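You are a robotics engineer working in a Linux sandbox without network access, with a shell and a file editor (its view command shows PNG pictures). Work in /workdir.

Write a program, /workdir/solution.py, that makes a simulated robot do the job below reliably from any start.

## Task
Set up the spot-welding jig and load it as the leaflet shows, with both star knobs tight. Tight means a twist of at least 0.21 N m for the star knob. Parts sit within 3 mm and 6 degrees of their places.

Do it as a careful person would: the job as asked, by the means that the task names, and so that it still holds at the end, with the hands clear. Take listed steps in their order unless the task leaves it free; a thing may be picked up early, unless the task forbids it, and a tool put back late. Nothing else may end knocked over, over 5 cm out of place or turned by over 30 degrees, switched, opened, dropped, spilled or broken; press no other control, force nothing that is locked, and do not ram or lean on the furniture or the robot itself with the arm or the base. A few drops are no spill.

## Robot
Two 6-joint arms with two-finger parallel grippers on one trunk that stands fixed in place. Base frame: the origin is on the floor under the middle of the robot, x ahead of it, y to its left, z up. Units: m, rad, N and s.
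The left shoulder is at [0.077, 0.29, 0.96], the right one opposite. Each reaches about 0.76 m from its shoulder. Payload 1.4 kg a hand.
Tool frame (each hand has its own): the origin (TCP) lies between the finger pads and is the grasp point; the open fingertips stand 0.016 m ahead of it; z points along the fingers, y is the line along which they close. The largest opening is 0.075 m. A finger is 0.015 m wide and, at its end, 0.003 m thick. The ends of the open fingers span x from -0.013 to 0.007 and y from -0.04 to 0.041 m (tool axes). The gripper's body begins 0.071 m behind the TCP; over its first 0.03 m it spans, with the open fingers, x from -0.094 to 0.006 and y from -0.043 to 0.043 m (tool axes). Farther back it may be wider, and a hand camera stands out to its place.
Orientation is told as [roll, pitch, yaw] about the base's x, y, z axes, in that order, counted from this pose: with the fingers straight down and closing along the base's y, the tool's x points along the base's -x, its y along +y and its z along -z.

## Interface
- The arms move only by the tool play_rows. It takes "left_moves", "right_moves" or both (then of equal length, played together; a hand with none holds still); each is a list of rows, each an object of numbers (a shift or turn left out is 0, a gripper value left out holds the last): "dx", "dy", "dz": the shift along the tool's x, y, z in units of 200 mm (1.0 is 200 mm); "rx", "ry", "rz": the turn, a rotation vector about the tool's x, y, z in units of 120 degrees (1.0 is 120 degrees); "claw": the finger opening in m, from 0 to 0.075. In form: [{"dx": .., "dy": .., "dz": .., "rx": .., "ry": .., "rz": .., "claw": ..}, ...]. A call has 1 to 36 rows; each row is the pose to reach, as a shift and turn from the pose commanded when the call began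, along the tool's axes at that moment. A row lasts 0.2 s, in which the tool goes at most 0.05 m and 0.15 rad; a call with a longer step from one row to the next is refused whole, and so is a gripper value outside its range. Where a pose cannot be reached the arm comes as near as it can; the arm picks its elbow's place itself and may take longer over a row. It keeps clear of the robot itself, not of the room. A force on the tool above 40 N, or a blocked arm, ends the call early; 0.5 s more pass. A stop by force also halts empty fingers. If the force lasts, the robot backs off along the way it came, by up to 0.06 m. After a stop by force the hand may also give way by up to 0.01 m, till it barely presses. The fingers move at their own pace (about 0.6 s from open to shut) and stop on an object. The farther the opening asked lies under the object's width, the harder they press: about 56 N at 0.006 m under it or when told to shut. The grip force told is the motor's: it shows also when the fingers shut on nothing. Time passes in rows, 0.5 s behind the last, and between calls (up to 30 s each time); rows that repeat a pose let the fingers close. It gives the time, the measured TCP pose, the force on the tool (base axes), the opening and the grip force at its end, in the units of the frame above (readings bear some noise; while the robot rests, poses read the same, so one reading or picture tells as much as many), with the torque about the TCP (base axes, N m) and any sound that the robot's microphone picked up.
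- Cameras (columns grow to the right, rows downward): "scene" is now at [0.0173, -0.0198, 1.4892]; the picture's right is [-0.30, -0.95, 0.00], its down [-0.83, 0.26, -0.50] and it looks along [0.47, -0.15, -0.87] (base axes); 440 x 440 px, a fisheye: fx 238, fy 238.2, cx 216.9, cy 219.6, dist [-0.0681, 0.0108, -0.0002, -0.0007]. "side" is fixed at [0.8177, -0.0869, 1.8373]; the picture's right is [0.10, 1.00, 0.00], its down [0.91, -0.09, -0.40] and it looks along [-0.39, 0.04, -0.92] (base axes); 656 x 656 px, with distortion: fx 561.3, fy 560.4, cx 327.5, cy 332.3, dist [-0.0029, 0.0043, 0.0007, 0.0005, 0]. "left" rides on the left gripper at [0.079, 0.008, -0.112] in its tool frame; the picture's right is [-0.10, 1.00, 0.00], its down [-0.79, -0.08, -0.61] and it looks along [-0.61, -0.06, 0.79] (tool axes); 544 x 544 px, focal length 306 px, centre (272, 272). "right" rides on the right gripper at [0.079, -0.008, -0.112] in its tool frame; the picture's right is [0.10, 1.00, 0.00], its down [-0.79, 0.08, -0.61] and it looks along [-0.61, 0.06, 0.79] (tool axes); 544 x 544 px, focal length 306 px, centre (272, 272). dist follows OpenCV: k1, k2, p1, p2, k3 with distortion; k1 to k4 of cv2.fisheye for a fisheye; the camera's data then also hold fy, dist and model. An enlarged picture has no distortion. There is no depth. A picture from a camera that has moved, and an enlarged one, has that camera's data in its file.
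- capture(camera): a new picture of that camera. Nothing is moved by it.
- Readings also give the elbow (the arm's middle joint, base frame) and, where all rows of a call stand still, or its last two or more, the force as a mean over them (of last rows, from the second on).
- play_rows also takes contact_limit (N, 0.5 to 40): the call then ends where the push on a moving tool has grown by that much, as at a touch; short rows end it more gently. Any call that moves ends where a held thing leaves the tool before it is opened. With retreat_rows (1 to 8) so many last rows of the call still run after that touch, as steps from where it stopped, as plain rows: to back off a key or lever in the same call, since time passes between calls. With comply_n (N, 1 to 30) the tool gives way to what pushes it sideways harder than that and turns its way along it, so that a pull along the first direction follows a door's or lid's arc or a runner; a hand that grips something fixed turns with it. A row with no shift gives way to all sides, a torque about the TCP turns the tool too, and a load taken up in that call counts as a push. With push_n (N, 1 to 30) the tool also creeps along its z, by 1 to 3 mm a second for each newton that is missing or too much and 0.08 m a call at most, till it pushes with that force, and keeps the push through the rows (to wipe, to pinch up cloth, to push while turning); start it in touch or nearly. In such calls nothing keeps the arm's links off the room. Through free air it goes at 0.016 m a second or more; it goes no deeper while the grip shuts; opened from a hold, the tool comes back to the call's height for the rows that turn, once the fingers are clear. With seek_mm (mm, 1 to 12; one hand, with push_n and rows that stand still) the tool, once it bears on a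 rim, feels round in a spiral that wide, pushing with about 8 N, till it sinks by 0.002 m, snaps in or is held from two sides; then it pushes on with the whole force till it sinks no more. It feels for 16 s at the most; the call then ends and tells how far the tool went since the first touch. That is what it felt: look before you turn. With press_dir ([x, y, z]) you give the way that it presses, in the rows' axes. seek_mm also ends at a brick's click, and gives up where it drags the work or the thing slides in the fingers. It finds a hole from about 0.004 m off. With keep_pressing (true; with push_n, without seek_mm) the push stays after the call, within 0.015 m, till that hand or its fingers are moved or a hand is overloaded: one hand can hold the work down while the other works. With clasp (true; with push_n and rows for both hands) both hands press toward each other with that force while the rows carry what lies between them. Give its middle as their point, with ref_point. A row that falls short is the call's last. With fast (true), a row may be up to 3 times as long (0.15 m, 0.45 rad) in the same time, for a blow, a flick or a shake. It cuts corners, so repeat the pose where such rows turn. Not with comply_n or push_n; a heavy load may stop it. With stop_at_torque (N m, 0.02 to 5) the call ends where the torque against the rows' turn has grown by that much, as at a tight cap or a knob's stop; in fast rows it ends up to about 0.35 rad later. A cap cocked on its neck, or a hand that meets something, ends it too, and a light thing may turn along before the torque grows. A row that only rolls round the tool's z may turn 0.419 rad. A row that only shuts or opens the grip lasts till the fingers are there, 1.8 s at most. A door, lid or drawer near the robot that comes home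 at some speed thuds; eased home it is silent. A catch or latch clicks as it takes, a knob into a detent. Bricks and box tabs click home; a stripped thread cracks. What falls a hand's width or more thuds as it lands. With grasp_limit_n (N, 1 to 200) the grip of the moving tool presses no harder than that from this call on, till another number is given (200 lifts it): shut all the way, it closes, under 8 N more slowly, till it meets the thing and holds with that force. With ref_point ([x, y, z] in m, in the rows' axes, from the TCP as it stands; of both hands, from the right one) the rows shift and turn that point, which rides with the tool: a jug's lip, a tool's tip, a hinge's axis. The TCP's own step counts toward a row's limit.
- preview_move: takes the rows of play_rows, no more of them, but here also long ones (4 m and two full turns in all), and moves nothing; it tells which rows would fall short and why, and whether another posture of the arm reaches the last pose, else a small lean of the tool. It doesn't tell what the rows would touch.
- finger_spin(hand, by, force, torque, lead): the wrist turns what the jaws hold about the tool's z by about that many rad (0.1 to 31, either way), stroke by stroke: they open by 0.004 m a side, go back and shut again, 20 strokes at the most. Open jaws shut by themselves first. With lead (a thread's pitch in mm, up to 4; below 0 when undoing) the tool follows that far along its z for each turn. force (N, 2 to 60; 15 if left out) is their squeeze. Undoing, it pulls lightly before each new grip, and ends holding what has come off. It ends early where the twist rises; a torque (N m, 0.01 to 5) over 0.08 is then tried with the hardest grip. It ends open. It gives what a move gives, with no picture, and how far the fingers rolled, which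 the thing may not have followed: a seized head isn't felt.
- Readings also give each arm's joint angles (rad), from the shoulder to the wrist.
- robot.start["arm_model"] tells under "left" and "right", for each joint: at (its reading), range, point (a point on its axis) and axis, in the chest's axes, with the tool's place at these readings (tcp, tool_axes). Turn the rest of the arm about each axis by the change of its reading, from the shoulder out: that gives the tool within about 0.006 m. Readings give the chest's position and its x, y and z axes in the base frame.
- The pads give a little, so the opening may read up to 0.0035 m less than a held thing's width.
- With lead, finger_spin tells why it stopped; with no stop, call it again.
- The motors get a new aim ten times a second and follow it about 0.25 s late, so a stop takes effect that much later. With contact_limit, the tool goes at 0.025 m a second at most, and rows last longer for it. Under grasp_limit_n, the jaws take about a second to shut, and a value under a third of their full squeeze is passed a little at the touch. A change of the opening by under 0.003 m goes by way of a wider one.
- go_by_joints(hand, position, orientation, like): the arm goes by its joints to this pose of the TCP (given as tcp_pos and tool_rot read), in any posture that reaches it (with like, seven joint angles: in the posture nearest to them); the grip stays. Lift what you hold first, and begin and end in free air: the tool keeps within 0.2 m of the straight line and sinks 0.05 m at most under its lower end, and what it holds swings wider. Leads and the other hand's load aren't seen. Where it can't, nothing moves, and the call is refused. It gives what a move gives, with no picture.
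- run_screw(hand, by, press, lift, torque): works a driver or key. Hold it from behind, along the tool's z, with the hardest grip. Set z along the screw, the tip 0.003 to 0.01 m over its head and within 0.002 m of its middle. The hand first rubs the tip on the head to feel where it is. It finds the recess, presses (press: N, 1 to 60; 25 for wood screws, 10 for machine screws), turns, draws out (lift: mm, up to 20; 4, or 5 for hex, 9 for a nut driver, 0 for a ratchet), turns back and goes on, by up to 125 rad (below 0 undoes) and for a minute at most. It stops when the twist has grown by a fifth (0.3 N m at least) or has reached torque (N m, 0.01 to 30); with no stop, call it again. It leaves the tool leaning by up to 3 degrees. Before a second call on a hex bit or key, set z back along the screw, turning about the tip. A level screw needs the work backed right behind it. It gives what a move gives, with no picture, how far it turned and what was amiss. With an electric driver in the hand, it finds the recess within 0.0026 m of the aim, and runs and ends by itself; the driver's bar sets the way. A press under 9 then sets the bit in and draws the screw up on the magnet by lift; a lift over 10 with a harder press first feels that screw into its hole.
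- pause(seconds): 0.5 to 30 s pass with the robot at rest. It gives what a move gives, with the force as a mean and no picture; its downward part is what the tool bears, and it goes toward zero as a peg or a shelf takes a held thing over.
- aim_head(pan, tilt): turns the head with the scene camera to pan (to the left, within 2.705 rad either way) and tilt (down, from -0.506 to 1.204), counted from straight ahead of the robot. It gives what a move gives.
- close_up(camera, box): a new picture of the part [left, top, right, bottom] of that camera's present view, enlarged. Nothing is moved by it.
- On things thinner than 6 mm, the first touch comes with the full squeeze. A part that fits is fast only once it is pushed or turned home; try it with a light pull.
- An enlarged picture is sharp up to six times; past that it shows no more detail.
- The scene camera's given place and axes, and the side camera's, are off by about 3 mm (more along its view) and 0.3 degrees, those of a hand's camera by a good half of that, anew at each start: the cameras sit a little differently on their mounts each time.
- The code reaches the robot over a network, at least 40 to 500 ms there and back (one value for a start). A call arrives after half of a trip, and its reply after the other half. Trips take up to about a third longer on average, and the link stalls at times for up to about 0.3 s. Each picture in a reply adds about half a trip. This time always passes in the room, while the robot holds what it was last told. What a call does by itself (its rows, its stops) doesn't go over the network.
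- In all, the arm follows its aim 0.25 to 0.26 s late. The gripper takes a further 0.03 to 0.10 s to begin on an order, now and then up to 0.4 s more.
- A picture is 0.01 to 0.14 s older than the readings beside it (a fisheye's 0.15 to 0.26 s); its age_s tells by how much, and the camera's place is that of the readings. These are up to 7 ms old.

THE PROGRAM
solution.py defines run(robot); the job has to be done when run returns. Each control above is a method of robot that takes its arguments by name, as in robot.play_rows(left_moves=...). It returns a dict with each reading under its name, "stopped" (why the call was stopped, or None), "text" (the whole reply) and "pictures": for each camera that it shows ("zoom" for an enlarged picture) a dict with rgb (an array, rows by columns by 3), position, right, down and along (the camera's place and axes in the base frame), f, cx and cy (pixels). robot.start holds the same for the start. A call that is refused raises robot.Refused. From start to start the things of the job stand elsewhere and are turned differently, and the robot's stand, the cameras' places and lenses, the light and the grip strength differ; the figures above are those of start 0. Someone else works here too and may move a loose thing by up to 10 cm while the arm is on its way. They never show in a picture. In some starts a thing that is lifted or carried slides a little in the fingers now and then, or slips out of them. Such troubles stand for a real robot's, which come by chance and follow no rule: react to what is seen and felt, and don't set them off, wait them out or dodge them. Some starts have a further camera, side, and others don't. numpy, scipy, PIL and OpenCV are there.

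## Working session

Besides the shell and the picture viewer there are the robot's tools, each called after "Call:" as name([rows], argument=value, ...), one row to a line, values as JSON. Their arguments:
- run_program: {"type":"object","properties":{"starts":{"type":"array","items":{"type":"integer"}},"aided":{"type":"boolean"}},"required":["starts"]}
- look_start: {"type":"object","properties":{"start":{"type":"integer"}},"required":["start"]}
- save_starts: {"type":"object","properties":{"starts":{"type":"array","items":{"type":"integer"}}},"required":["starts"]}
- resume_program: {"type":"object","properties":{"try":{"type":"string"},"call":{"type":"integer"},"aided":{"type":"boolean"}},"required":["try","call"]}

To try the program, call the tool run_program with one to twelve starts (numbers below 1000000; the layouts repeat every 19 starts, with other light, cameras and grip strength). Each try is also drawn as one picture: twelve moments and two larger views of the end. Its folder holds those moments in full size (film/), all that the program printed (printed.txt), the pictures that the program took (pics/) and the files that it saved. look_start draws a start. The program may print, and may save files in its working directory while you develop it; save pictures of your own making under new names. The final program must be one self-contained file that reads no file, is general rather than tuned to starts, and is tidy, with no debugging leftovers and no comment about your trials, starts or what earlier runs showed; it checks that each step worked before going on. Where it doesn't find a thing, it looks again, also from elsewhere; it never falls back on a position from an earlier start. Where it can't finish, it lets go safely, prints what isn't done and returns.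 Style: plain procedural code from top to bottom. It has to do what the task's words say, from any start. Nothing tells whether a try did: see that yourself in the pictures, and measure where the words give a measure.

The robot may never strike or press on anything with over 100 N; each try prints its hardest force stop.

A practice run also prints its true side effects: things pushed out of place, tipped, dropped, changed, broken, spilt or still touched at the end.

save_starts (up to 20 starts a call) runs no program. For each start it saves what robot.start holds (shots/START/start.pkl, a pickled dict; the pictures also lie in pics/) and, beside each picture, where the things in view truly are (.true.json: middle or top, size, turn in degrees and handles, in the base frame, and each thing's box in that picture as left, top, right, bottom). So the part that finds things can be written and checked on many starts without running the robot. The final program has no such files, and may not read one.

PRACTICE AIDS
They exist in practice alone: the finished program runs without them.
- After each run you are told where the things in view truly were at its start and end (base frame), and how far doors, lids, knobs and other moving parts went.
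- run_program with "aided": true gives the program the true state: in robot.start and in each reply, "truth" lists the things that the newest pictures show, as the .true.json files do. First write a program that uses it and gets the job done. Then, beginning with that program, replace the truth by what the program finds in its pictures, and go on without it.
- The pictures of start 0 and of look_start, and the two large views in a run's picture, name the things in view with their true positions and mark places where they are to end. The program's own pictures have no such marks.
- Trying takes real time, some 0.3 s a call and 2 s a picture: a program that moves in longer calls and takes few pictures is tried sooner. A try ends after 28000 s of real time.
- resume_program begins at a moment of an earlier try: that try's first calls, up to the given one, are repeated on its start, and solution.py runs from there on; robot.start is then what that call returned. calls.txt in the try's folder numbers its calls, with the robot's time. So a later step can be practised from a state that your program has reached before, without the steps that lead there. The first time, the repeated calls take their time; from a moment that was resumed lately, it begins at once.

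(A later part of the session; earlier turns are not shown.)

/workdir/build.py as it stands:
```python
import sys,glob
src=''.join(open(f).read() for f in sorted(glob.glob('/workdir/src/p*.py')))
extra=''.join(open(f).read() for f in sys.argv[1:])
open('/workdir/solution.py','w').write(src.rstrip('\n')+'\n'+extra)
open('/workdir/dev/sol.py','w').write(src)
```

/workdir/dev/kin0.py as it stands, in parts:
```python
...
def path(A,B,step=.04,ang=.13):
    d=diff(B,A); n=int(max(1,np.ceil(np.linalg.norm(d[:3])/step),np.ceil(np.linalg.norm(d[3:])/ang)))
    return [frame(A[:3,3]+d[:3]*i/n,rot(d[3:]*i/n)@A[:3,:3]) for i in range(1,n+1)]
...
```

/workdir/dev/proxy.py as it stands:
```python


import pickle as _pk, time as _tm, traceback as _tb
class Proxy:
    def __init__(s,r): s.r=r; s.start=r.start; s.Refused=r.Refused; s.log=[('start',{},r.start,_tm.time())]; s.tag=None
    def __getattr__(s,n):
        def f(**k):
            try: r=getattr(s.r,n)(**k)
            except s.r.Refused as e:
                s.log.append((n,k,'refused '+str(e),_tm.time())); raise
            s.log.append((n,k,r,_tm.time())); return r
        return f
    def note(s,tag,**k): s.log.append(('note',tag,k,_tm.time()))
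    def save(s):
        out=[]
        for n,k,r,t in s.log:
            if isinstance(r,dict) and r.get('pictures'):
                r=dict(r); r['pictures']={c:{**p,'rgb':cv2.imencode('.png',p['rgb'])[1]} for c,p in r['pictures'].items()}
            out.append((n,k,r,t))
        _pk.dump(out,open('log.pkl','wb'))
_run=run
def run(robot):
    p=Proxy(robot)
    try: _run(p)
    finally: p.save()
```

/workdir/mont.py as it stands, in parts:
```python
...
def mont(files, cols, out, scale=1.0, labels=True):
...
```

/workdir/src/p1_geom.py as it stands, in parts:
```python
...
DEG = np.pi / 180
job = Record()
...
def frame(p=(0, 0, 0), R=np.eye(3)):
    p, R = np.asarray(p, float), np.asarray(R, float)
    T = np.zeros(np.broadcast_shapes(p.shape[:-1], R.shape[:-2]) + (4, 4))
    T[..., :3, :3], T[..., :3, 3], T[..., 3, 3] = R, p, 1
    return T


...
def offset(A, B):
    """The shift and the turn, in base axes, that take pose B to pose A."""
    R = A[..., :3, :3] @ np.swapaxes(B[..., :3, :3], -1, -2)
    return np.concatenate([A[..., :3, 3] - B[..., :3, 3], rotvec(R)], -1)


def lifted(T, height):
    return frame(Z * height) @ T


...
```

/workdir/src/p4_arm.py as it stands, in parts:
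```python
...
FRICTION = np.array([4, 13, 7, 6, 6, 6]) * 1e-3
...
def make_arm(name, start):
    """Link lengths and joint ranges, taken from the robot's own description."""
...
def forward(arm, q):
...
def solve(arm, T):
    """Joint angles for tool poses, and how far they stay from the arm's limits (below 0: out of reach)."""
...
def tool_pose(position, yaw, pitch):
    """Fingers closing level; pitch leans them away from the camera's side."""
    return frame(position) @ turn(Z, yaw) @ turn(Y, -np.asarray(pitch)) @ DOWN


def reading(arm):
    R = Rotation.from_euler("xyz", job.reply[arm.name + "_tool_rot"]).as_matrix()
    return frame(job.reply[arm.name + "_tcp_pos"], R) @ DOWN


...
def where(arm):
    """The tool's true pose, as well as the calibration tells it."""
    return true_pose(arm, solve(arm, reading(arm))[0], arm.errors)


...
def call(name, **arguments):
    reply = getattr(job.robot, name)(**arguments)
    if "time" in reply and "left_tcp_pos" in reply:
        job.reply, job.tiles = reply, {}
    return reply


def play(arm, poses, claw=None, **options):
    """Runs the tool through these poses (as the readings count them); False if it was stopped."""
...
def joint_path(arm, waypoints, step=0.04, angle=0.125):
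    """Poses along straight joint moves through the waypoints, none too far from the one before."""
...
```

Call:
run_program(starts=[1,2,4,6,7,10,11,14,17,18,9,5], aided=true)

```text
start 1: the program ran to its end; ended at 172 s after 71 calls; force stops 0; side effects: none; picture: runs/007_start1/film.png
truly, at the start (base frame, m): locating post middle [0.389, 0.551, 0.768], turned 159.0 degrees; locating post middle [0.606, 0.186, 0.768], turned -63.0 degrees; locating post middle [0.43, 0.634, 0.768], turned -83.0 degrees; locating post middle [0.689, 0.44, 0.768], turned 109.0 degrees; rest post middle [0.518, 0.392, 0.761], turned 62.0 degrees; rest post middle [0.297, 0.211, 0.761], turned 168.0 degrees; backing post middle [0.287, 0.565, 0.761], turned -13.0 degrees; backing post middle [0.331, 0.397, 0.761], turned -86.0 degrees; ribbed panel middle [0.387, -0.246, 0.75], turned 92.0 degrees; steel channel middle [0.652, 0.009, 0.751], turned 2.0 degrees; clamp strap middle [0.31, 0.314, 0.746], turned -24.0 degrees; steel channel middle [0.532, -0.142, 0.751], turned 23.0 degrees; clamp strap middle [0.318, 0.106, 0.746], turned 113.0 degrees; star knob middle [0.546, 0.583, 0.749], turned 17.0 degrees; star knob middle [0.285, 0.461, 0.749], turned 115.0 degrees; blue post holder middle [0.44, 0.475, 0.749], turned -90.0 degrees
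truly, at the end (base frame, m): locating post middle [0.389, 0.551, 0.768], turned 159.0 degrees; locating post middle [0.606, 0.186, 0.768], turned -63.0 degrees; locating post middle [0.43, 0.634, 0.768], turned -83.0 degrees; locating post middle [0.689, 0.44, 0.768], turned 109.0 degrees; rest post middle [0.518, 0.392, 0.761], turned 62.0 degrees; rest post middle [0.297, 0.211, 0.761], turned 168.0 degrees; backing post middle [0.287, 0.565, 0.761], turned -13.0 degrees; backing post middle [0.331, 0.397, 0.761], turned -86.0 degrees; ribbed panel middle [0.387, -0.246, 0.75], turned 92.0 degrees; steel channel middle [0.652, 0.009, 0.751], turned 2.0 degrees; clamp strap middle [0.31, 0.314, 0.746], turned -24.0 degrees; steel channel middle [0.532, -0.142, 0.751], turned 23.0 degrees; clamp strap middle [0.318, 0.106, 0.746], turned 113.0 degrees; star knob middle [0.546, 0.583, 0.749], turned 17.0 degrees; star knob middle [0.285, 0.461, 0.749], turned 115.0 degrees; blue post holder middle [0.44, 0.475, 0.749], turned -90.0 degrees

start 2: the program ran to its end; ended at 152 s after 71 calls; force stops 0; side effects: none; picture: runs/007_start2/film.png
truly, at the start (base frame, m): locating post middle [0.269, 0.36, 0.768], turned -90.0 degrees; locating post middle [0.382, 0.636, 0.768], turned -178.0 degrees; locating post middle [0.335, 0.383, 0.768], turned 10.0 degrees; locating post middle [0.645, 0.566, 0.768], turned 38.0 degrees; rest post middle [0.306, 0.202, 0.761], turned 44.0 degrees; rest post middle [0.621, 0.38, 0.761], turned 162.0 degrees; backing post middle [0.295, 0.544, 0.761], turned -14.0 degrees; backing post middle [0.289, 0.487, 0.761], turned 63.0 degrees; ribbed panel middle [0.377, -0.132, 0.75], turned -103.0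 degrees; steel channel middle [0.615, 0.123, 0.751], turned -162.0 degrees; clamp strap middle [0.317, 0.288, 0.746], turned -82.0 degrees; steel channel middle [0.613, -0.108, 0.751], turned -139.0 degrees; clamp strap middle [0.294, 0.094, 0.746], turned 98.0 degrees; star knob middle [0.611, 0.489, 0.749], turned -55.0 degrees; star knob middle [0.511, 0.671, 0.749], turned -179.0 degrees; blue post holder middle [0.44, 0.475, 0.749], turned -90.0 degrees
truly, at the end (base frame, m): locating post middle [0.269, 0.36, 0.768], turned -90.0 degrees; locating post middle [0.382, 0.636, 0.768], turned -178.0 degrees; locating post middle [0.335, 0.383, 0.768], turned 10.0 degrees; locating post middle [0.645, 0.566, 0.768], turned 38.0 degrees; rest post middle [0.306, 0.202, 0.761], turned 44.0 degrees; rest post middle [0.621, 0.38, 0.761], turned 162.0 degrees; backing post middle [0.295, 0.544, 0.761], turned -14.0 degrees; backing post middle [0.289, 0.487, 0.761], turned 63.0 degrees; ribbed panel middle [0.377, -0.132, 0.75], turned -103.0 degrees; steel channel middle [0.615, 0.123, 0.751], turned -162.0 degrees; clamp strap middle [0.317, 0.288, 0.746], turned -82.0 degrees; steel channel middle [0.613, -0.108, 0.751], turned -139.0 degrees; clamp strap middle [0.294, 0.094, 0.746], turned 98.0 degrees; star knob middle [0.611, 0.489, 0.749], turned -55.0 degrees; star knob middle [0.511, 0.671, 0.749], turned -179.0 degrees; blue post holder middle [0.44, 0.475, 0.749], turned -90.0 degrees

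start 4: the program ran to its end; ended at 178 s after 71 calls; force stops 0; side effects: none; picture: runs/007_start4/film.png
truly, at the start (base frame, m): locating post middle [0.299, 0.335, 0.768], turned 75.0 degrees; locating post middle [0.606, 0.052, 0.768], turned -24.0 degrees; locating post middle [0.314, 0.236, 0.768], turned 143.0 degrees; locating post middle [0.605, 0.144, 0.768], turned -179.0 degrees; rest post middle [0.432, 0.25, 0.752], turned -5.0 degrees; rest post middle [0.435, 0.415, 0.761], turned -166.0 degrees; backing post middle [0.28, 0.538, 0.761], turned -93.0 degrees; backing post middle [0.589, 0.458, 0.761], turned 180.0 degrees; ribbed panel middle [0.362, -0.333, 0.75], turned -97.0 degrees; steel channel middle [0.569, -0.218, 0.751], turned 51.0 degrees; clamp strap middle [0.312, 0.137, 0.746], turned -32.0 degrees; steel channel middle [0.522, -0.368, 0.751], turned 35.0 degrees; clamp strap middle [0.322, -0.15, 0.746], turned 57.0 degrees; star knob middle [0.49, 0.442, 0.749], turned -136.0 degrees; star knob middle [0.418, 0.512, 0.749], turned -18.0 degrees; blue post holder middle [0.44, 0.325, 0.749], turned -90.0 degrees
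truly, at the end (base frame, m): locating post middle [0.299, 0.335, 0.768], turned 75.0 degrees; locating post middle [0.606, 0.052, 0.768], turned -24.0 degrees; locating post middle [0.314, 0.236, 0.768], turned 143.0 degrees; locating post middle [0.605, 0.144, 0.768], turned -179.0 degrees; rest post middle [0.432, 0.25, 0.752], turned -5.0 degrees; rest post middle [0.435, 0.415, 0.761], turned -166.0 degrees; backing post middle [0.28, 0.538, 0.761], turned -93.0 degrees; backing post middle [0.589, 0.458, 0.761], turned 180.0 degrees; ribbed panel middle [0.362, -0.333, 0.75], turned -97.0 degrees; steel channel middle [0.569, -0.218, 0.751], turned 51.0 degrees; clamp strap middle [0.312, 0.137, 0.746], turned -32.0 degrees; steel channel middle [0.522, -0.368, 0.751], turned 35.0 degrees; clamp strap middle [0.322, -0.15, 0.746], turned 57.0 degrees; star knob middle [0.49, 0.442, 0.749], turned -136.0 degrees; star knob middle [0.418, 0.512, 0.749], turned -18.0 degrees

start 6: the program ran to its end; ended at 183 s after 71 calls; force stops 0; side effects: none; picture: runs/007_start6/film.png
truly, at the start (base frame, m): locating post middle [0.403, 0.242, 0.768], turned 70.0 degrees; locating post middle [0.4, 0.562, 0.768], turned -78.0 degrees; locating post middle [0.366, 0.189, 0.768], turned -55.0 degrees; locating post middle [0.654, 0.576, 0.768], turned -94.0 degrees; rest post middle [0.655, 0.423, 0.761], turned 37.0 degrees; rest post middle [0.657, 0.3, 0.761], turned 17.0 degrees; backing post middle [0.339, 0.307, 0.761], turned 60.0 degrees; backing post middle [0.373, 0.608, 0.761], turned -179.0 degrees; ribbed panel middle [0.396, -0.187, 0.75], turned -89.0 degrees; steel channel middle [0.635, -0.119, 0.751], turned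 -116.0 degrees; clamp strap middle [0.366, 0.058, 0.746], turned 7.0 degrees; steel channel middle [0.562, -0.241, 0.751], turned 39.0 degrees; clamp strap middle [0.352, 0.125, 0.746], turned -15.0 degrees; star knob middle [0.593, 0.538, 0.749], turned 177.0 degrees; star knob middle [0.339, 0.469, 0.749], turned -126.0 degrees; blue post holder middle [0.49, 0.425, 0.749], turned -90.0 degrees
truly, at the end (base frame, m): locating post middle [0.403, 0.242, 0.768], turned 70.0 degrees; locating post middle [0.4, 0.562, 0.768], turned -78.0 degrees; locating post middle [0.366, 0.189, 0.768], turned -55.0 degrees; locating post middle [0.654, 0.576, 0.768], turned -94.0 degrees; rest post middle [0.655, 0.423, 0.761], turned 37.0 degrees; rest post middle [0.657, 0.3, 0.761], turned 17.0 degrees; backing post middle [0.339, 0.307, 0.761], turned 60.0 degrees; backing post middle [0.373, 0.608, 0.761], turned -179.0 degrees; ribbed panel middle [0.396, -0.187, 0.75], turned -89.0 degrees; steel channel middle [0.635, -0.119, 0.751], turned -116.0 degrees; clamp strap middle [0.366, 0.058, 0.746], turned 7.0 degrees; steel channel middle [0.562, -0.241, 0.751], turned 39.0 degrees; clamp strap middle [0.352, 0.125, 0.746], turned -15.0 degrees; star knob middle [0.593, 0.538, 0.749], turned 177.0 degrees; star knob middle [0.339, 0.469, 0.749], turned -126.0 degrees

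start 7: the program ran to its end; ended at 145 s after 72 calls; force stops 0; side effects: none; picture: runs/007_start7/film.png
truly, at the start (base frame, m): locating post middle [0.372, 0.553, 0.768], turned -34.0 degrees; locating post middle [0.47, 0.656, 0.768], turned 29.0 degrees; locating post middle [0.36, 0.303, 0.768], turned 155.0 degrees; locating post middle [0.535, 0.613, 0.768], turned 110.0 degrees; rest post middle [0.496, 0.552, 0.761], turned -88.0 degrees; rest post middle [0.49, 0.401, 0.752], turned -2.0 degrees; backing post middle [0.298, 0.582, 0.761], turned 62.0 degrees; backing post middle [0.308, 0.279, 0.761], turned 168.0 degrees; ribbed panel middle [0.401, -0.128, 0.75], turned -90.0 degrees; steel channel middle [0.601, 0.119, 0.751], turned 23.0 degrees; clamp strap middle [0.299, 0.169, 0.746], turned -165.0 degrees; steel channel middle [0.652, -0.115, 0.751], turned -177.0 degrees; clamp strap middle [0.591, -0.001, 0.746], turned 11.0 degrees; star knob middle [0.623, 0.305, 0.749], turned 63.0 degrees; star knob middle [0.277, 0.469, 0.749], turned -89.0 degrees; blue post holder middle [0.44, 0.476, 0.749], turned -90.0 degrees
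truly, at the end (base frame, m): locating post middle [0.372, 0.553, 0.768], turned -34.0 degrees; locating post middle [0.47, 0.656, 0.768], turned 29.0 degrees; locating post middle [0.36, 0.303, 0.768], turned 155.0 degrees; locating post middle [0.535, 0.613, 0.768], turned 110.0 degrees; rest post middle [0.496, 0.552, 0.761], turned -88.0 degrees; rest post middle [0.49, 0.401, 0.752], turned -2.0 degrees; backing post middle [0.298, 0.582, 0.761], turned 62.0 degrees; backing post middle [0.308, 0.279, 0.761], turned 168.0 degrees; ribbed panel middle [0.401, -0.128, 0.75], turned -90.0 degrees; steel channel middle [0.601, 0.119, 0.751], turned 23.0 degrees; clamp strap middle [0.299, 0.169, 0.746], turned -165.0 degrees; steel channel middle [0.652, -0.115, 0.751], turned -177.0 degrees; clamp strap middle [0.591, -0.001, 0.746], turned 11.0 degrees; star knob middle [0.623, 0.305, 0.749], turned 63.0 degrees; star knob middle [0.277, 0.469, 0.749], turned -89.0 degrees; blue post holder middle [0.44, 0.476, 0.749], turned -90.0 degrees

start 10: the program ran to its end; ended at 172 s after 72 calls; force stops 0; side effects: none; picture: runs/007_start10/film.png
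truly, at the start (base frame, m): locating post middle [0.295, 0.226, 0.768], turned -17.0 degrees; locating post middle [0.279, 0.354, 0.768], turned 164.0 degrees; locating post middle [0.294, 0.302, 0.768], turned 76.0 degrees; locating post middle [0.596, 0.264, 0.753], turned 82.0 degrees; rest post middle [0.602, 0.552, 0.761], turned 60.0 degrees; rest post middle [0.58, 0.361, 0.761], turned -61.0 degrees; backing post middle [0.594, 0.422, 0.761], turned 107.0 degrees; backing post middle [0.421, 0.59, 0.761], turned -13.0 degrees; ribbed panel middle [0.347, -0.158, 0.75], turned -80.0 degrees; steel channel middle [0.528, -0.049, 0.751], turned 135.0 degrees; clamp strap middle [0.284, 0.444, 0.746], turned 104.0 degrees; steel channel middle [0.597, -0.196, 0.751], turned 43.0 degrees; clamp strap middle [0.322, 0.09, 0.746], turned -97.0 degrees; star knob middle [0.487, 0.659, 0.749], turned 162.0 degrees; star knob middle [0.357, 0.601, 0.749], turned 59.0 degrees; blue post holder middle [0.44, 0.475, 0.749], turned -90.0 degrees
truly, at the end (base frame, m): locating post middle [0.295, 0.226, 0.768], turned -17.0 degrees; locating post middle [0.279, 0.354, 0.768], turned 164.0 degrees; locating post middle [0.294, 0.302, 0.768], turned 76.0 degrees; locating post middle [0.596, 0.264, 0.753], turned 82.0 degrees; rest post middle [0.602, 0.552, 0.761], turned 60.0 degrees; rest post middle [0.58, 0.361, 0.761], turned -61.0 degrees; backing post middle [0.594, 0.422, 0.761], turned 107.0 degrees; backing post middle [0.421, 0.59, 0.761], turned -13.0 degrees; ribbed panel middle [0.347, -0.158, 0.75], turned -80.0 degrees; steel channel middle [0.528, -0.049, 0.751], turned 135.0 degrees; clamp strap middle [0.284, 0.444, 0.746], turned 104.0 degrees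; steel channel middle [0.597, -0.196, 0.751], turned 43.0 degrees; clamp strap middle [0.322, 0.09, 0.746], turned -97.0 degrees; star knob middle [0.487, 0.659, 0.749], turned 162.0 degrees; star knob middle [0.357, 0.601, 0.749], turned 59.0 degrees; blue post holder middle [0.44, 0.475, 0.749], turned -90.0 degrees

start 11: the program ran to its end; ended at 192 s after 73 calls; force stops 0; side effects: none; picture: runs/007_start11/film.png
truly, at the start (base frame, m): locating post middle [0.603, 0.173, 0.768], turned 74.0 degrees; locating post middle [0.579, 0.393, 0.768], turned -1.0 degrees; locating post middle [0.395, 0.46, 0.768], turned -51.0 degrees; locating post middle [0.573, 0.106, 0.768], turned 79.0 degrees; rest post middle [0.269, 0.277, 0.761], turned 48.0 degrees; rest post middle [0.328, 0.158, 0.752], turned -3.0 degrees; backing post middle [0.433, 0.347, 0.761], turned 39.0 degrees; backing post middle [0.304, 0.352, 0.761], turned -69.0 degrees; ribbed panel middle [0.362, -0.342, 0.75], turned -104.0 degrees; steel channel middle [0.695, -0.384, 0.751], turned 170.0 degrees; clamp strap middle [0.323, 0.085, 0.746], turned -93.0 degrees; steel channel middle [0.497, -0.288, 0.751], turned -173.0 degrees; clamp strap middle [0.306, -0.065, 0.746], turned -50.0 degrees; star knob middle [0.618, 0.325, 0.749], turned -157.0 degrees; star knob middle [0.488, 0.416, 0.749], turned 97.0 degrees; blue post holder middle [0.412, 0.253, 0.749], turned -93.0 degrees
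truly, at the end (base frame, m): locating post middle [0.603, 0.173, 0.768], turned 74.0 degrees; locating post middle [0.579, 0.393, 0.768], turned -1.0 degrees; locating post middle [0.395, 0.46, 0.768], turned -51.0 degrees; locating post middle [0.573, 0.106, 0.768], turned 79.0 degrees; rest post middle [0.269, 0.277, 0.761], turned 48.0 degrees; rest post middle [0.328, 0.158, 0.752], turned -3.0 degrees; backing post middle [0.433, 0.347, 0.761], turned 39.0 degrees; backing post middle [0.304, 0.352, 0.761], turned -69.0 degrees; ribbed panel middle [0.362, -0.342, 0.75], turned -104.0 degrees; steel channel middle [0.695, -0.384, 0.751], turned 170.0 degrees; clamp strap middle [0.323, 0.085, 0.746], turned -93.0 degrees; steel channel middle [0.497, -0.288, 0.751], turned -173.0 degrees; clamp strap middle [0.306, -0.065, 0.746], turned -50.0 degrees; star knob middle [0.618, 0.325, 0.749], turned -157.0 degrees; star knob middle [0.488, 0.416, 0.749], turned 97.0 degrees

start 14: the program ran to its end; ended at 148 s after 71 calls; force stops 0; side effects: none; picture: runs/007_start14/film.png
truly, at the start (base frame, m): locating post middle [0.414, -0.197, 0.768], turned -123.0 degrees; locating post middle [0.6, 0.271, 0.768], turned 82.0 degrees; locating post middle [0.644, 0.274, 0.768], turned 102.0 degrees; locating post middle [0.487, 0.332, 0.768], turned 13.0 degrees; rest post middle [0.641, -0.08, 0.761], turned -72.0 degrees; rest post middle [0.495, 0.041, 0.761], turned -175.0 degrees; backing post middle [0.551, 0.245, 0.761], turned 53.0 degrees; backing post middle [0.64, 0.214, 0.761], turned -169.0 degrees; ribbed panel middle [0.414, -0.529, 0.75], turned -61.0 degrees; steel channel middle [0.648, -0.259, 0.751],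 turned -17.0 degrees; clamp strap middle [0.358, -0.017, 0.746], turned -30.0 degrees; steel channel middle [0.694, -0.522, 0.751], turned 65.0 degrees; clamp strap middle [0.355, -0.271, 0.746], turned 175.0 degrees; star knob middle [0.332, 0.109, 0.749], turned -45.0 degrees; star knob middle [0.494, 0.239, 0.749], turned 173.0 degrees; blue post holder middle [0.49, 0.125, 0.749], turned -90.0 degrees
truly, at the end (base frame, m): locating post middle [0.414, -0.197, 0.768], turned -123.0 degrees; locating post middle [0.6, 0.271, 0.768], turned 82.0 degrees; locating post middle [0.644, 0.274, 0.768], turned 102.0 degrees; locating post middle [0.487, 0.332, 0.768], turned 13.0 degrees; rest post middle [0.641, -0.08, 0.761], turned -72.0 degrees; rest post middle [0.495, 0.041, 0.761], turned -175.0 degrees; backing post middle [0.551, 0.245, 0.761], turned 53.0 degrees; backing post middle [0.64, 0.214, 0.761], turned -169.0 degrees; ribbed panel middle [0.414, -0.529, 0.75], turned -61.0 degrees; steel channel middle [0.648, -0.259, 0.751], turned -17.0 degrees; clamp strap middle [0.358, -0.017, 0.746], turned -30.0 degrees; steel channel middle [0.694, -0.522, 0.751], turned 65.0 degrees; clamp strap middle [0.355, -0.271, 0.746], turned 175.0 degrees; star knob middle [0.332, 0.109, 0.749], turned -45.0 degrees; star knob middle [0.494, 0.239, 0.749], turned 173.0 degrees

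start 17: the program ran to its end; ended at 146 s after 70 calls; force stops 0; side effects: none; picture: runs/007_start17/film.png
truly, at the start (base frame, m): locating post middle [0.384, 0.238, 0.768], turned 80.0 degrees; locating post middle [0.589, 0.194, 0.768], turned 9.0 degrees; locating post middle [0.701, 0.096, 0.768], turned -109.0 degrees; locating post middle [0.569, 0.478, 0.768], turned -55.0 degrees; rest post middle [0.684, -0.097, 0.761], turned -48.0 degrees; rest post middle [0.459, 0.077, 0.761], turned 121.0 degrees; backing post middle [0.482, 0.195, 0.761], turned 82.0 degrees; backing post middle [0.429, 0.37, 0.761], turned 42.0 degrees; ribbed panel middle [0.542, -0.423, 0.75], turned 89.0 degrees; steel channel middle [0.408, -0.012, 0.751], turned -66.0 degrees; clamp strap middle [0.377, 0.128, 0.746], turned -84.0 degrees; steel channel middle [0.718, -0.244, 0.751], turned 93.0 degrees; clamp strap middle [0.475, -0.255, 0.746], turned -154.0 degrees; star knob middle [0.448, 0.139, 0.749], turned -62.0 degrees; star knob middle [0.744, 0.214, 0.749], turned -160.0 degrees; blue post holder middle [0.54, 0.275, 0.749], turned -90.0 degrees
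truly, at the end (base frame, m): locating post middle [0.384, 0.238, 0.768], turned 80.0 degrees; locating post middle [0.589, 0.194, 0.768], turned 9.0 degrees; locating post middle [0.701, 0.096, 0.768], turned -109.0 degrees; locating post middle [0.569, 0.478, 0.768], turned -55.0 degrees; rest post middle [0.684, -0.097, 0.761], turned -48.0 degrees; rest post middle [0.459, 0.077, 0.761], turned 121.0 degrees; backing post middle [0.482, 0.195, 0.761], turned 82.0 degrees; backing post middle [0.429, 0.37, 0.761], turned 42.0 degrees; ribbed panel middle [0.542, -0.423, 0.75], turned 89.0 degrees; steel channel middle [0.408, -0.012, 0.751], turned -66.0 degrees; clamp strap middle [0.377, 0.128, 0.746], turned -84.0 degrees; steel channel middle [0.718, -0.244, 0.751], turned 93.0 degrees; clamp strap middle [0.475, -0.255, 0.746], turned -154.0 degrees; star knob middle [0.448, 0.139, 0.749], turned -62.0 degrees; star knob middle [0.744, 0.214, 0.749], turned -160.0 degrees

start 18: the program ran to its end; ended at 146 s after 70 calls; force stops 0; side effects: none; picture: runs/007_start18/film.png
truly, at the start (base frame, m): locating post middle [0.448, 0.548, 0.768], turned 112.0 degrees; locating post middle [0.446, 0.597, 0.768], turned 10.0 degrees; locating post middle [0.305, 0.405, 0.768], turned 30.0 degrees; locating post middle [0.324, 0.241, 0.768], turned 39.0 degrees; rest post middle [0.6, 0.428, 0.752], turned 82.0 degrees; rest post middle [0.291, 0.605, 0.761], turned 59.0 degrees; backing post middle [0.633, 0.422, 0.761], turned -80.0 degrees; backing post middle [0.597, 0.131, 0.761], turned 76.0 degrees; ribbed panel middle [0.307, -0.068, 0.75], turned -89.0 degrees; steel channel middle [0.593, -0.038, 0.751], turned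 75.0 degrees; clamp strap middle [0.29, 0.106, 0.746], turned -1.0 degrees; steel channel middle [0.573, -0.124, 0.751], turned -90.0 degrees; clamp strap middle [0.451, -0.043, 0.746], turned -6.0 degrees; star knob middle [0.318, 0.334, 0.749], turned 132.0 degrees; star knob middle [0.608, 0.222, 0.749], turned 144.0 degrees; blue post holder middle [0.449, 0.451, 0.749], turned -84.0 degrees
truly, at the end (base frame, m): locating post middle [0.448, 0.548, 0.768], turned 112.0 degrees; locating post middle [0.446, 0.597, 0.768], turned 10.0 degrees; locating post middle [0.305, 0.405, 0.768], turned 30.0 degrees; locating post middle [0.324, 0.241, 0.768], turned 39.0 degrees; rest post middle [0.6, 0.428, 0.752], turned 82.0 degrees; rest post middle [0.291, 0.605, 0.761], turned 59.0 degrees; backing post middle [0.633, 0.422, 0.761], turned -80.0 degrees; backing post middle [0.597, 0.131, 0.761], turned 76.0 degrees; ribbed panel middle [0.307, -0.068, 0.75], turned -89.0 degrees; steel channel middle [0.593, -0.038, 0.751], turned 75.0 degrees; clamp strap middle [0.29, 0.106, 0.746], turned -1.0 degrees; steel channel middle [0.573, -0.124, 0.751], turned -90.0 degrees; clamp strap middle [0.451, -0.043, 0.746], turned -6.0 degrees; star knob middle [0.318, 0.334, 0.749], turned 132.0 degrees; star knob middle [0.608, 0.222, 0.749], turned 144.0 degrees; blue post holder middle [0.449, 0.451, 0.749], turned -84.0 degrees

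start 9: the program ran to its end; ended at 144 s after 70 calls; force stops 0; side effects: none; picture: runs/007_start9/film.png
truly, at the start (base frame, m): locating post middle [0.3, 0.347, 0.768], turned -101.0 degrees; locating post middle [0.62, 0.131, 0.768], turned 54.0 degrees; locating post middle [0.655, 0.302, 0.768], turned 10.0 degrees; locating post middle [0.325, 0.583, 0.768], turned -150.0 degrees; rest post middle [0.563, 0.482, 0.761], turned -53.0 degrees; rest post middle [0.551, 0.539, 0.761], turned -64.0 degrees; backing post middle [0.265, 0.234, 0.761], turned 5.0 degrees; backing post middle [0.368, 0.509, 0.761], turned 3.0 degrees; ribbed panel middle [0.368, -0.31, 0.75], turned -103.0 degrees; steel channel middle [0.575, -0.077, 0.751], turned -27.0 degrees; clamp strap middle [0.334, 0.251, 0.746], turned -96.0 degrees; steel channel middle [0.599, -0.223, 0.751], turned 143.0 degrees; clamp strap middle [0.309, 0.061, 0.746], turned -67.0 degrees; star knob middle [0.612, 0.234, 0.749], turned 38.0 degrees; star knob middle [0.579, 0.302, 0.749], turned 4.0 degrees; blue post holder middle [0.44, 0.375, 0.749], turned -90.0 degrees
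truly, at the end (base frame, m): locating post middle [0.3, 0.347, 0.768], turned -101.0 degrees; locating post middle [0.62, 0.131, 0.768], turned 54.0 degrees; locating post middle [0.655, 0.302, 0.768], turned 10.0 degrees; locating post middle [0.325, 0.583, 0.768], turned -150.0 degrees; rest post middle [0.563, 0.482, 0.761], turned -53.0 degrees; rest post middle [0.551, 0.539, 0.761], turned -64.0 degrees; backing post middle [0.265, 0.234, 0.761], turned 5.0 degrees; backing post middle [0.368, 0.509, 0.761], turned 3.0 degrees; ribbed panel middle [0.368, -0.31, 0.75], turned -103.0 degrees; steel channel middle [0.575, -0.077, 0.751], turned -27.0 degrees; clamp strap middle [0.334, 0.251, 0.746], turned -96.0 degrees; steel channel middle [0.599, -0.223, 0.751], turned 143.0 degrees; clamp strap middle [0.309, 0.061, 0.746], turned -67.0 degrees; star knob middle [0.612, 0.234, 0.749], turned 38.0 degrees; star knob middle [0.579, 0.302, 0.749], turned 4.0 degrees; blue post holder middle [0.44, 0.375, 0.749], turned -90.0 degrees

start 5: the program ran to its end; ended at 154 s after 71 calls; force stops 0; side effects: none; picture: runs/007_start5/film.png
truly, at the start (base frame, m): locating post middle [0.319, 0.23, 0.768], turned 103.0 degrees; locating post middle [0.559, 0.191, 0.768], turned 116.0 degrees; locating post middle [0.563, 0.063, 0.768], turned -156.0 degrees; locating post middle [0.629, 0.439, 0.768], turned 29.0 degrees; rest post middle [0.499, 0.506, 0.761], turned 160.0 degrees; rest post middle [0.349, 0.51, 0.761], turned -150.0 degrees; backing post middle [0.293, 0.375, 0.761], turned -89.0 degrees; backing post middle [0.473, 0.303, 0.753], turned 0.0 degrees; ribbed panel middle [0.387, -0.231, 0.75], turned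 104.0 degrees; steel channel middle [0.581, -0.191, 0.751], turned -71.0 degrees; clamp strap middle [0.631, 0.155, 0.746], turned -77.0 degrees; steel channel middle [0.638, -0.325, 0.751], turned 151.0 degrees; clamp strap middle [0.329, 0.12, 0.746], turned -99.0 degrees; star knob middle [0.279, 0.314, 0.749], turned 12.0 degrees; star knob middle [0.439, 0.503, 0.749], turned 59.0 degrees; blue post holder middle [0.44, 0.375, 0.749], turned -90.0 degrees
truly, at the end (base frame, m): locating post middle [0.319, 0.23, 0.768], turned 103.0 degrees; locating post middle [0.559, 0.191, 0.768], turned 116.0 degrees; locating post middle [0.563, 0.063, 0.768], turned -156.0 degrees; locating post middle [0.629, 0.439, 0.768], turned 29.0 degrees; rest post middle [0.499, 0.506, 0.761], turned 160.0 degrees; rest post middle [0.349, 0.51, 0.761], turned -150.0 degrees; backing post middle [0.293, 0.375, 0.761], turned -89.0 degrees; backing post middle [0.473, 0.303, 0.753], turned 0.0 degrees; ribbed panel middle [0.387, -0.231, 0.75], turned 104.0 degrees; steel channel middle [0.581, -0.191, 0.751], turned -71.0 degrees; clamp strap middle [0.631, 0.155, 0.746], turned -77.0 degrees; steel channel middle [0.638, -0.325, 0.751], turned 151.0 degrees; clamp strap middle [0.329, 0.12, 0.746], turned -99.0 degrees; star knob middle [0.279, 0.314, 0.749], turned 12.0 degrees; star knob middle [0.439, 0.503, 0.749], turned 59.0 degrees; blue post holder middle [0.44, 0.375, 0.749], turned -90.0 degrees
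```

```bash
cd /workdir && cat > dev/lg.py <<'EOF'
import pickle,cv2,numpy as np,sys,glob
sys.path.insert(0,'/workdir'); sys.path.insert(0,'/workdir/dev')
from mont import mont
def load(run,start):
    L=pickle.load(open(f'/workdir/runs/{run:03d}_start{start}/log.pkl','rb'))
    for n,k,r,t in L:
        if isinstance(r,dict) and r.get('pictures'):
            for p in r['pictures'].values():
                if p['rgb'].ndim<3: p['rgb']=cv2.imdecode(p['rgb'],1)
    return L
def tiles(L):
    return [r['pictures']['zoom'] for n,k,r,t in L if n=='close_up' and k['camera']=='scene']
EOF
cat mont.py; python3 - <<'EOF'
import sys; sys.path.insert(0,'/workdir/dev')
from lg import *
L=load(7,4)
T=tiles(L)
print([ (t['rgb'].shape,round(t['f'])) for t in T])
from PIL import Image
o=[7,6,5,4,3,2,1,0]
im=np.vstack([np.hstack([T[i]['rgb'] for i in o[:4]]),np.hstack([T[i]['rgb'] for i in o[4:]])])
Image.fromarray(im).save('v/a.png')
print(L[0][2]['truth'][0])
EOF
```

```text
import sys, cv2, numpy as np
def mont(files, cols, out, scale=1.0, labels=True):
    ims=[cv2.imread(f) if isinstance(f,str) else f for f in files]
    h=max(i.shape[0] for i in ims); w=max(i.shape[1] for i in ims)
    rows=(len(ims)+cols-1)//cols
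    M=np.zeros((rows*h,cols*w,3),np.uint8)
    for k,i in enumerate(ims):
        i=i.copy()
        if labels and isinstance(files[k],str): cv2.putText(i,files[k][-28:],(3,14),0,0.5,(0,255,255),1)
        M[k//cols*h:k//cols*h+i.shape[0],k%cols*w:k%cols*w+i.shape[1]]=i
    if scale!=1: M=cv2.resize(M,None,fx=scale,fy=scale,interpolation=cv2.INTER_AREA if scale<1 else cv2.INTER_CUBIC)
    cv2.imwrite(out,M)
if __name__=='__main__':
    mont(sys.argv[4:],int(sys.argv[2]),sys.argv[1],float(sys.argv[3]))
[((440, 440, 3), 584), ((440, 440, 3), 813), ((440, 440, 3), 790), ((440, 440, 3), 559), ((440, 440, 3), 616), ((440, 440, 3), 796), ((440, 440, 3), 780), ((440, 440, 3), 588)]
{'name': 'locating post', 'centre': [0.299, 0.335, 0.768], 'size': [0.025, 0.025, 0.056], 'yaw': 75.0, 'tilt': 0, 'foot_top_z': [0.74, 0.796]}
```

View /workdir/v/a.png

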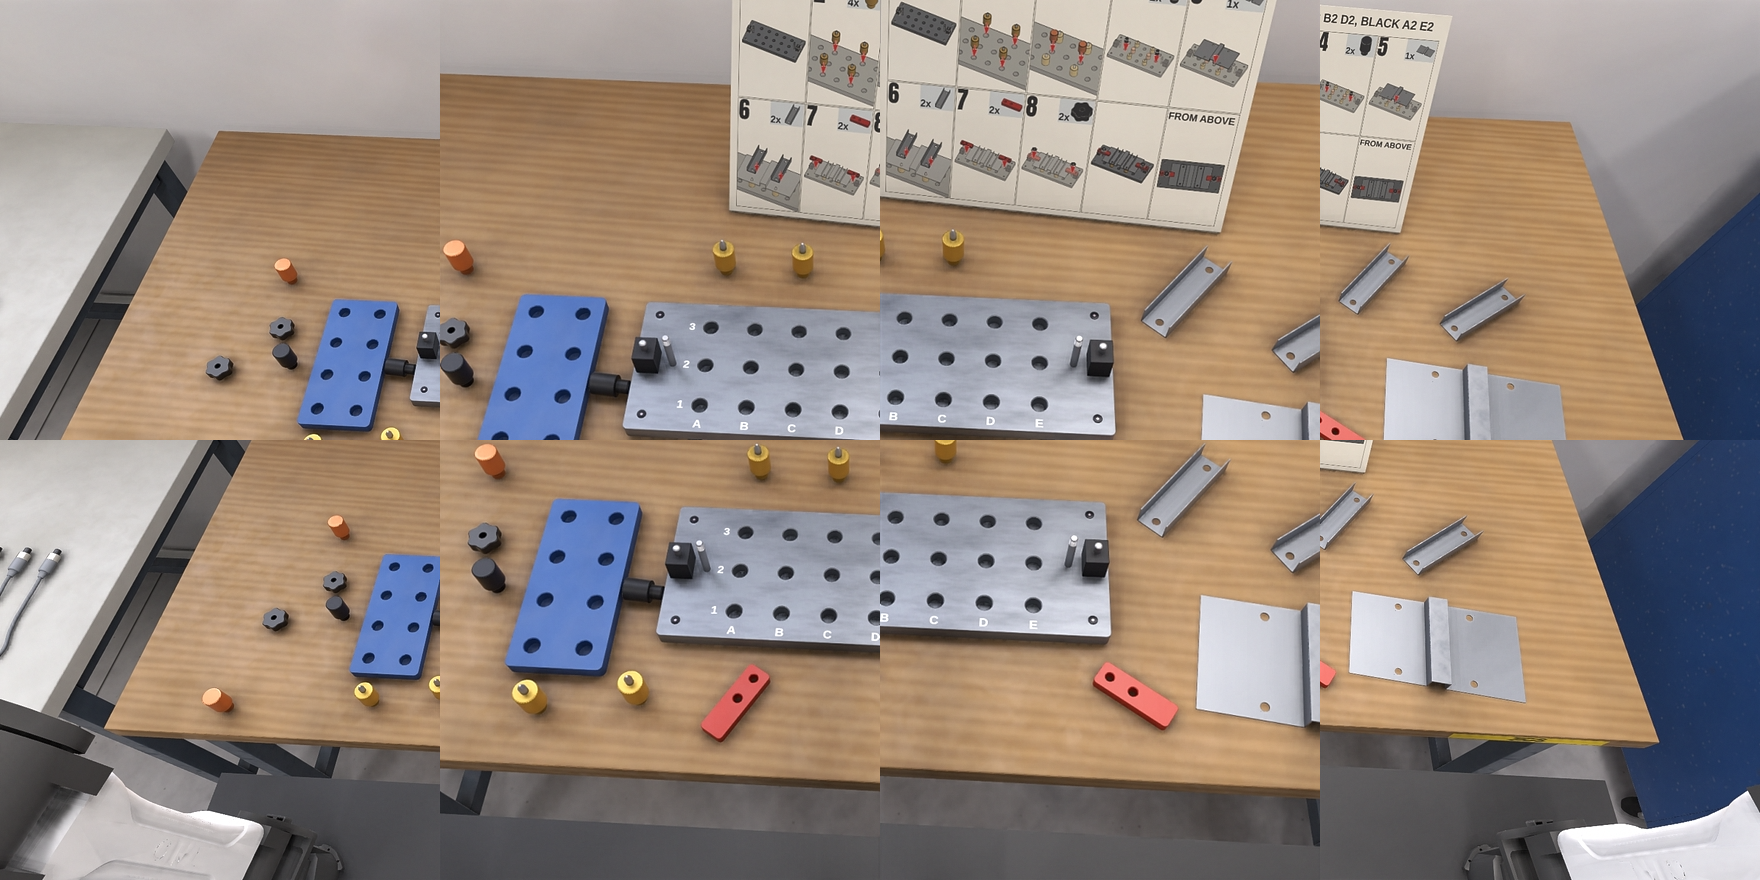

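```bash
cd /workdir && python3 - <<'EOF'
import sys; sys.path.insert(0,'/workdir/dev')
from lg import *
from PIL import Image
ims=[]
for s in [1,2,4,6,7,10,11,14,17,18,9,5]:
    L=load(7,s); T=tiles(L); ims.append(T[2]['rgb'][:,:,::-1].copy())
    if s==1:
        sc=[r['pictures']['scene'] for n,k,r,t in L if n=='capture' and k['camera']=='scene'][0]
        print(sc['along'],[(t['along'],round(t['cx']),round(t['cy']),round(t['f'])) for t in T[:4]])
mont(ims,4,'v/a.png',0.9)
EOF
```

```text
[ 0.4868  0.1019 -0.8676] [(array([ 0.4868,  0.1019, -0.8676]), -94, 91, 647), (array([ 0.4868,  0.1019, -0.8676]), 184, 139, 839), (array([ 0.4868,  0.1019, -0.8676]), 481, 202, 753), (array([ 0.4868,  0.1019, -0.8676]), 610, 249, 526)]
```

View /workdir/v/a.png

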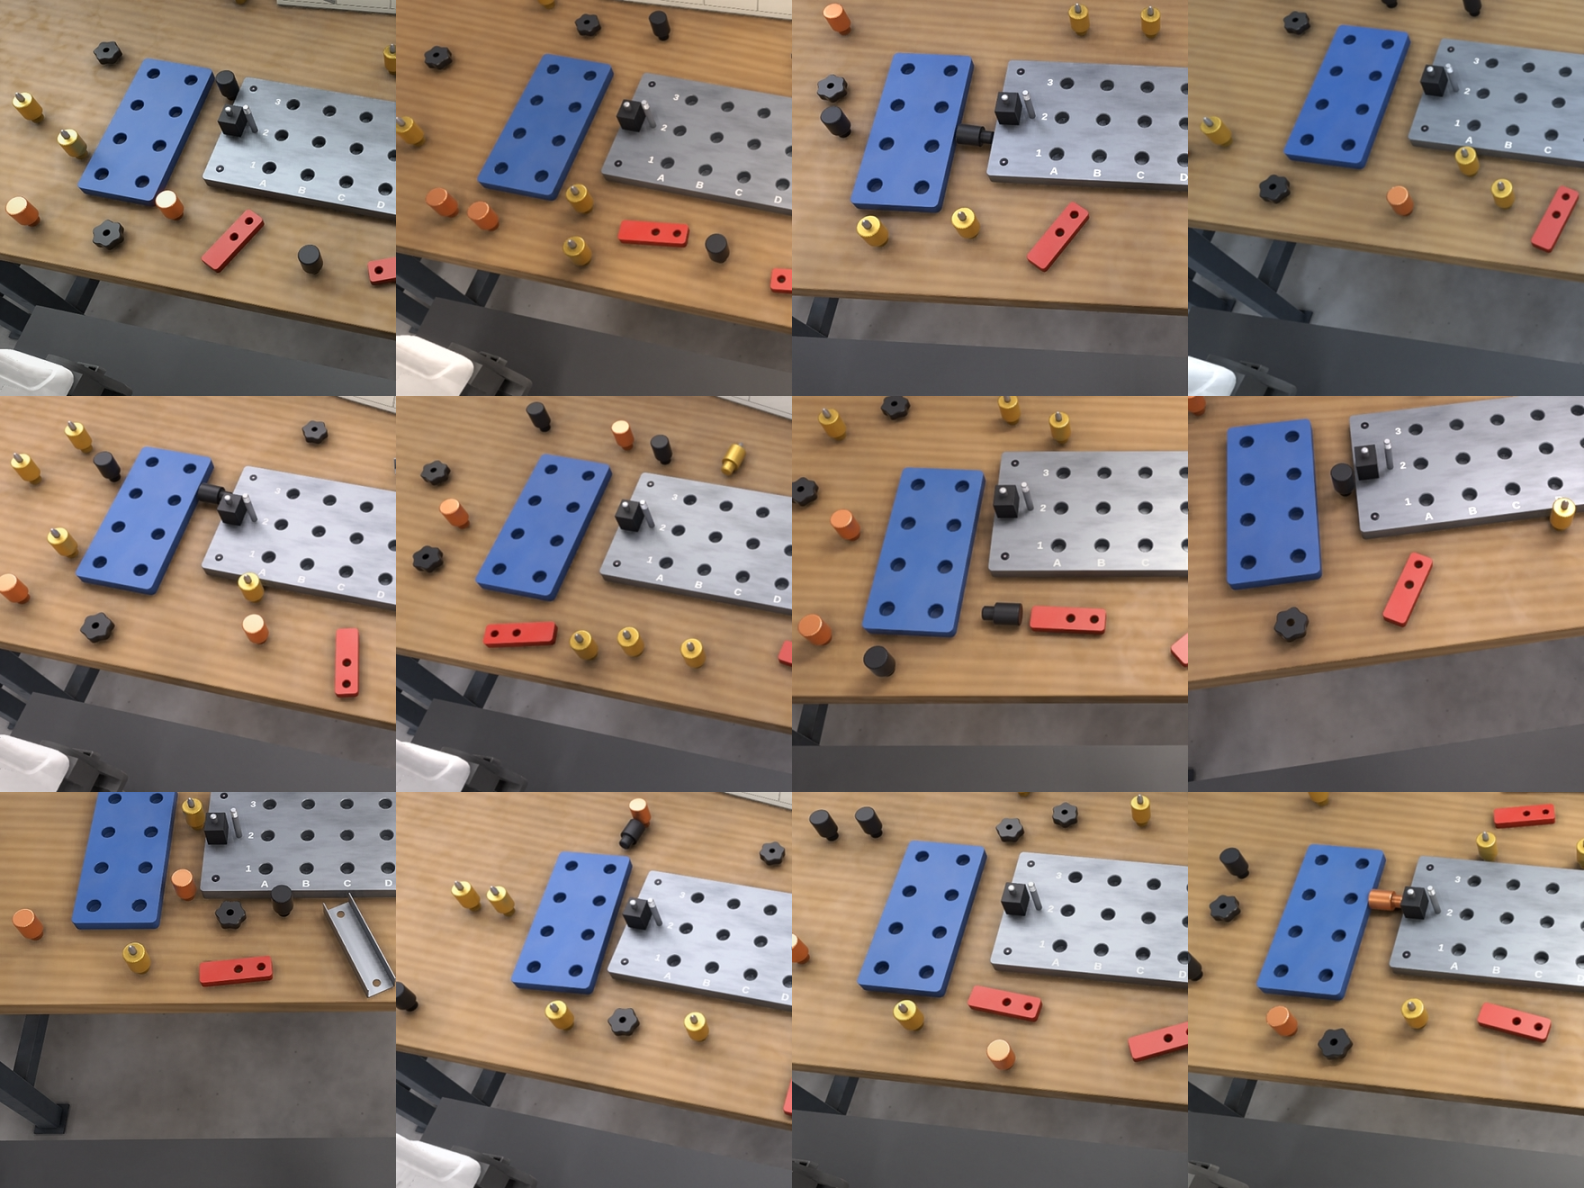

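```bash
cd /workdir && cat > dev/exp2.py <<'EOF'


def go(arm,q,extra=(),**k): return play(arm,joint_path(arm,[solve(arm,arm.aim)[0],q])+list(extra),**k)
def parkq(arm):
    a=85*DEG*arm.side; return solve(arm,tool_pose(np.r_[arm.base[:2]+0.21*np.array([np.cos(a),np.sin(a)]),0.99],a,0.))[0]
def run(robot):
    job.robot,job.reply=robot,robot.start
    arms=[make_arm(n,robot.start) for n in('left','right')]
    go(arms[1],parkq(arms[1]))
    a=arms[0]
    rng=np.random.default_rng(int(job.reply['left_joint angles'][0]*1e4)%1000)
    out=[]
    for k in range(8):
        while 1:
            T=tool_pose((rng.uniform(.35,.6),rng.uniform(-.05,.4),.87),rng.uniform(-1,1),rng.uniform(0,.5))
            q,sl=solve(a,T)
            if sl>.15: break
        go(a,q)
        rd=lambda: solve(a,reading(a))[0]
        s=np.where(solve(a,lifted(T,-.005))[0]>q,1,-1)
        res={}
        for mode in('uni','slow'):
            lag=FRICTION*s
            for it in range(3):
                T1=frame(np.r_[rng.normal(size=2)*.001,0])@T; q1=solve(a,T1)[0]
                fr=[1,1,.55,.25,.08,0,0] if mode=='uni' else [1,1,.6,.4,.25,.15,.08,.03,0,0,0]
                play(a,[forward(a,q1+lag-s*(2.5*FRICTION+.005)*f) for f in fr])
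                res[mode,it]=offset(reading(a),T1); lag=lag+q1-rd()
            res[mode,'lag']=lag*s
            for d0,d1,n in((0,.004,3),(.004,.016,5)):
                play(a,[forward(a,solve(a,lifted(T1,-d))[0]+lag) for d in list(np.linspace(d0,d1,n+1)[1:])+[d1]])
                res[mode,d1]=offset(reading(a),lifted(T1,-d1))
            call('pause',seconds=2); res[mode,'pause']=offset(reading(a),lifted(T1,-d1))
        out.append(res)
    for key in out[0]:
        v=np.array([r[key] for r in out])*1000
        print(key,np.round(v.mean(0),2),np.round(v.std(0),2))
EOF
python3 build.py dev/exp2.py dev/proxy.py
```

```text
(no output)
```

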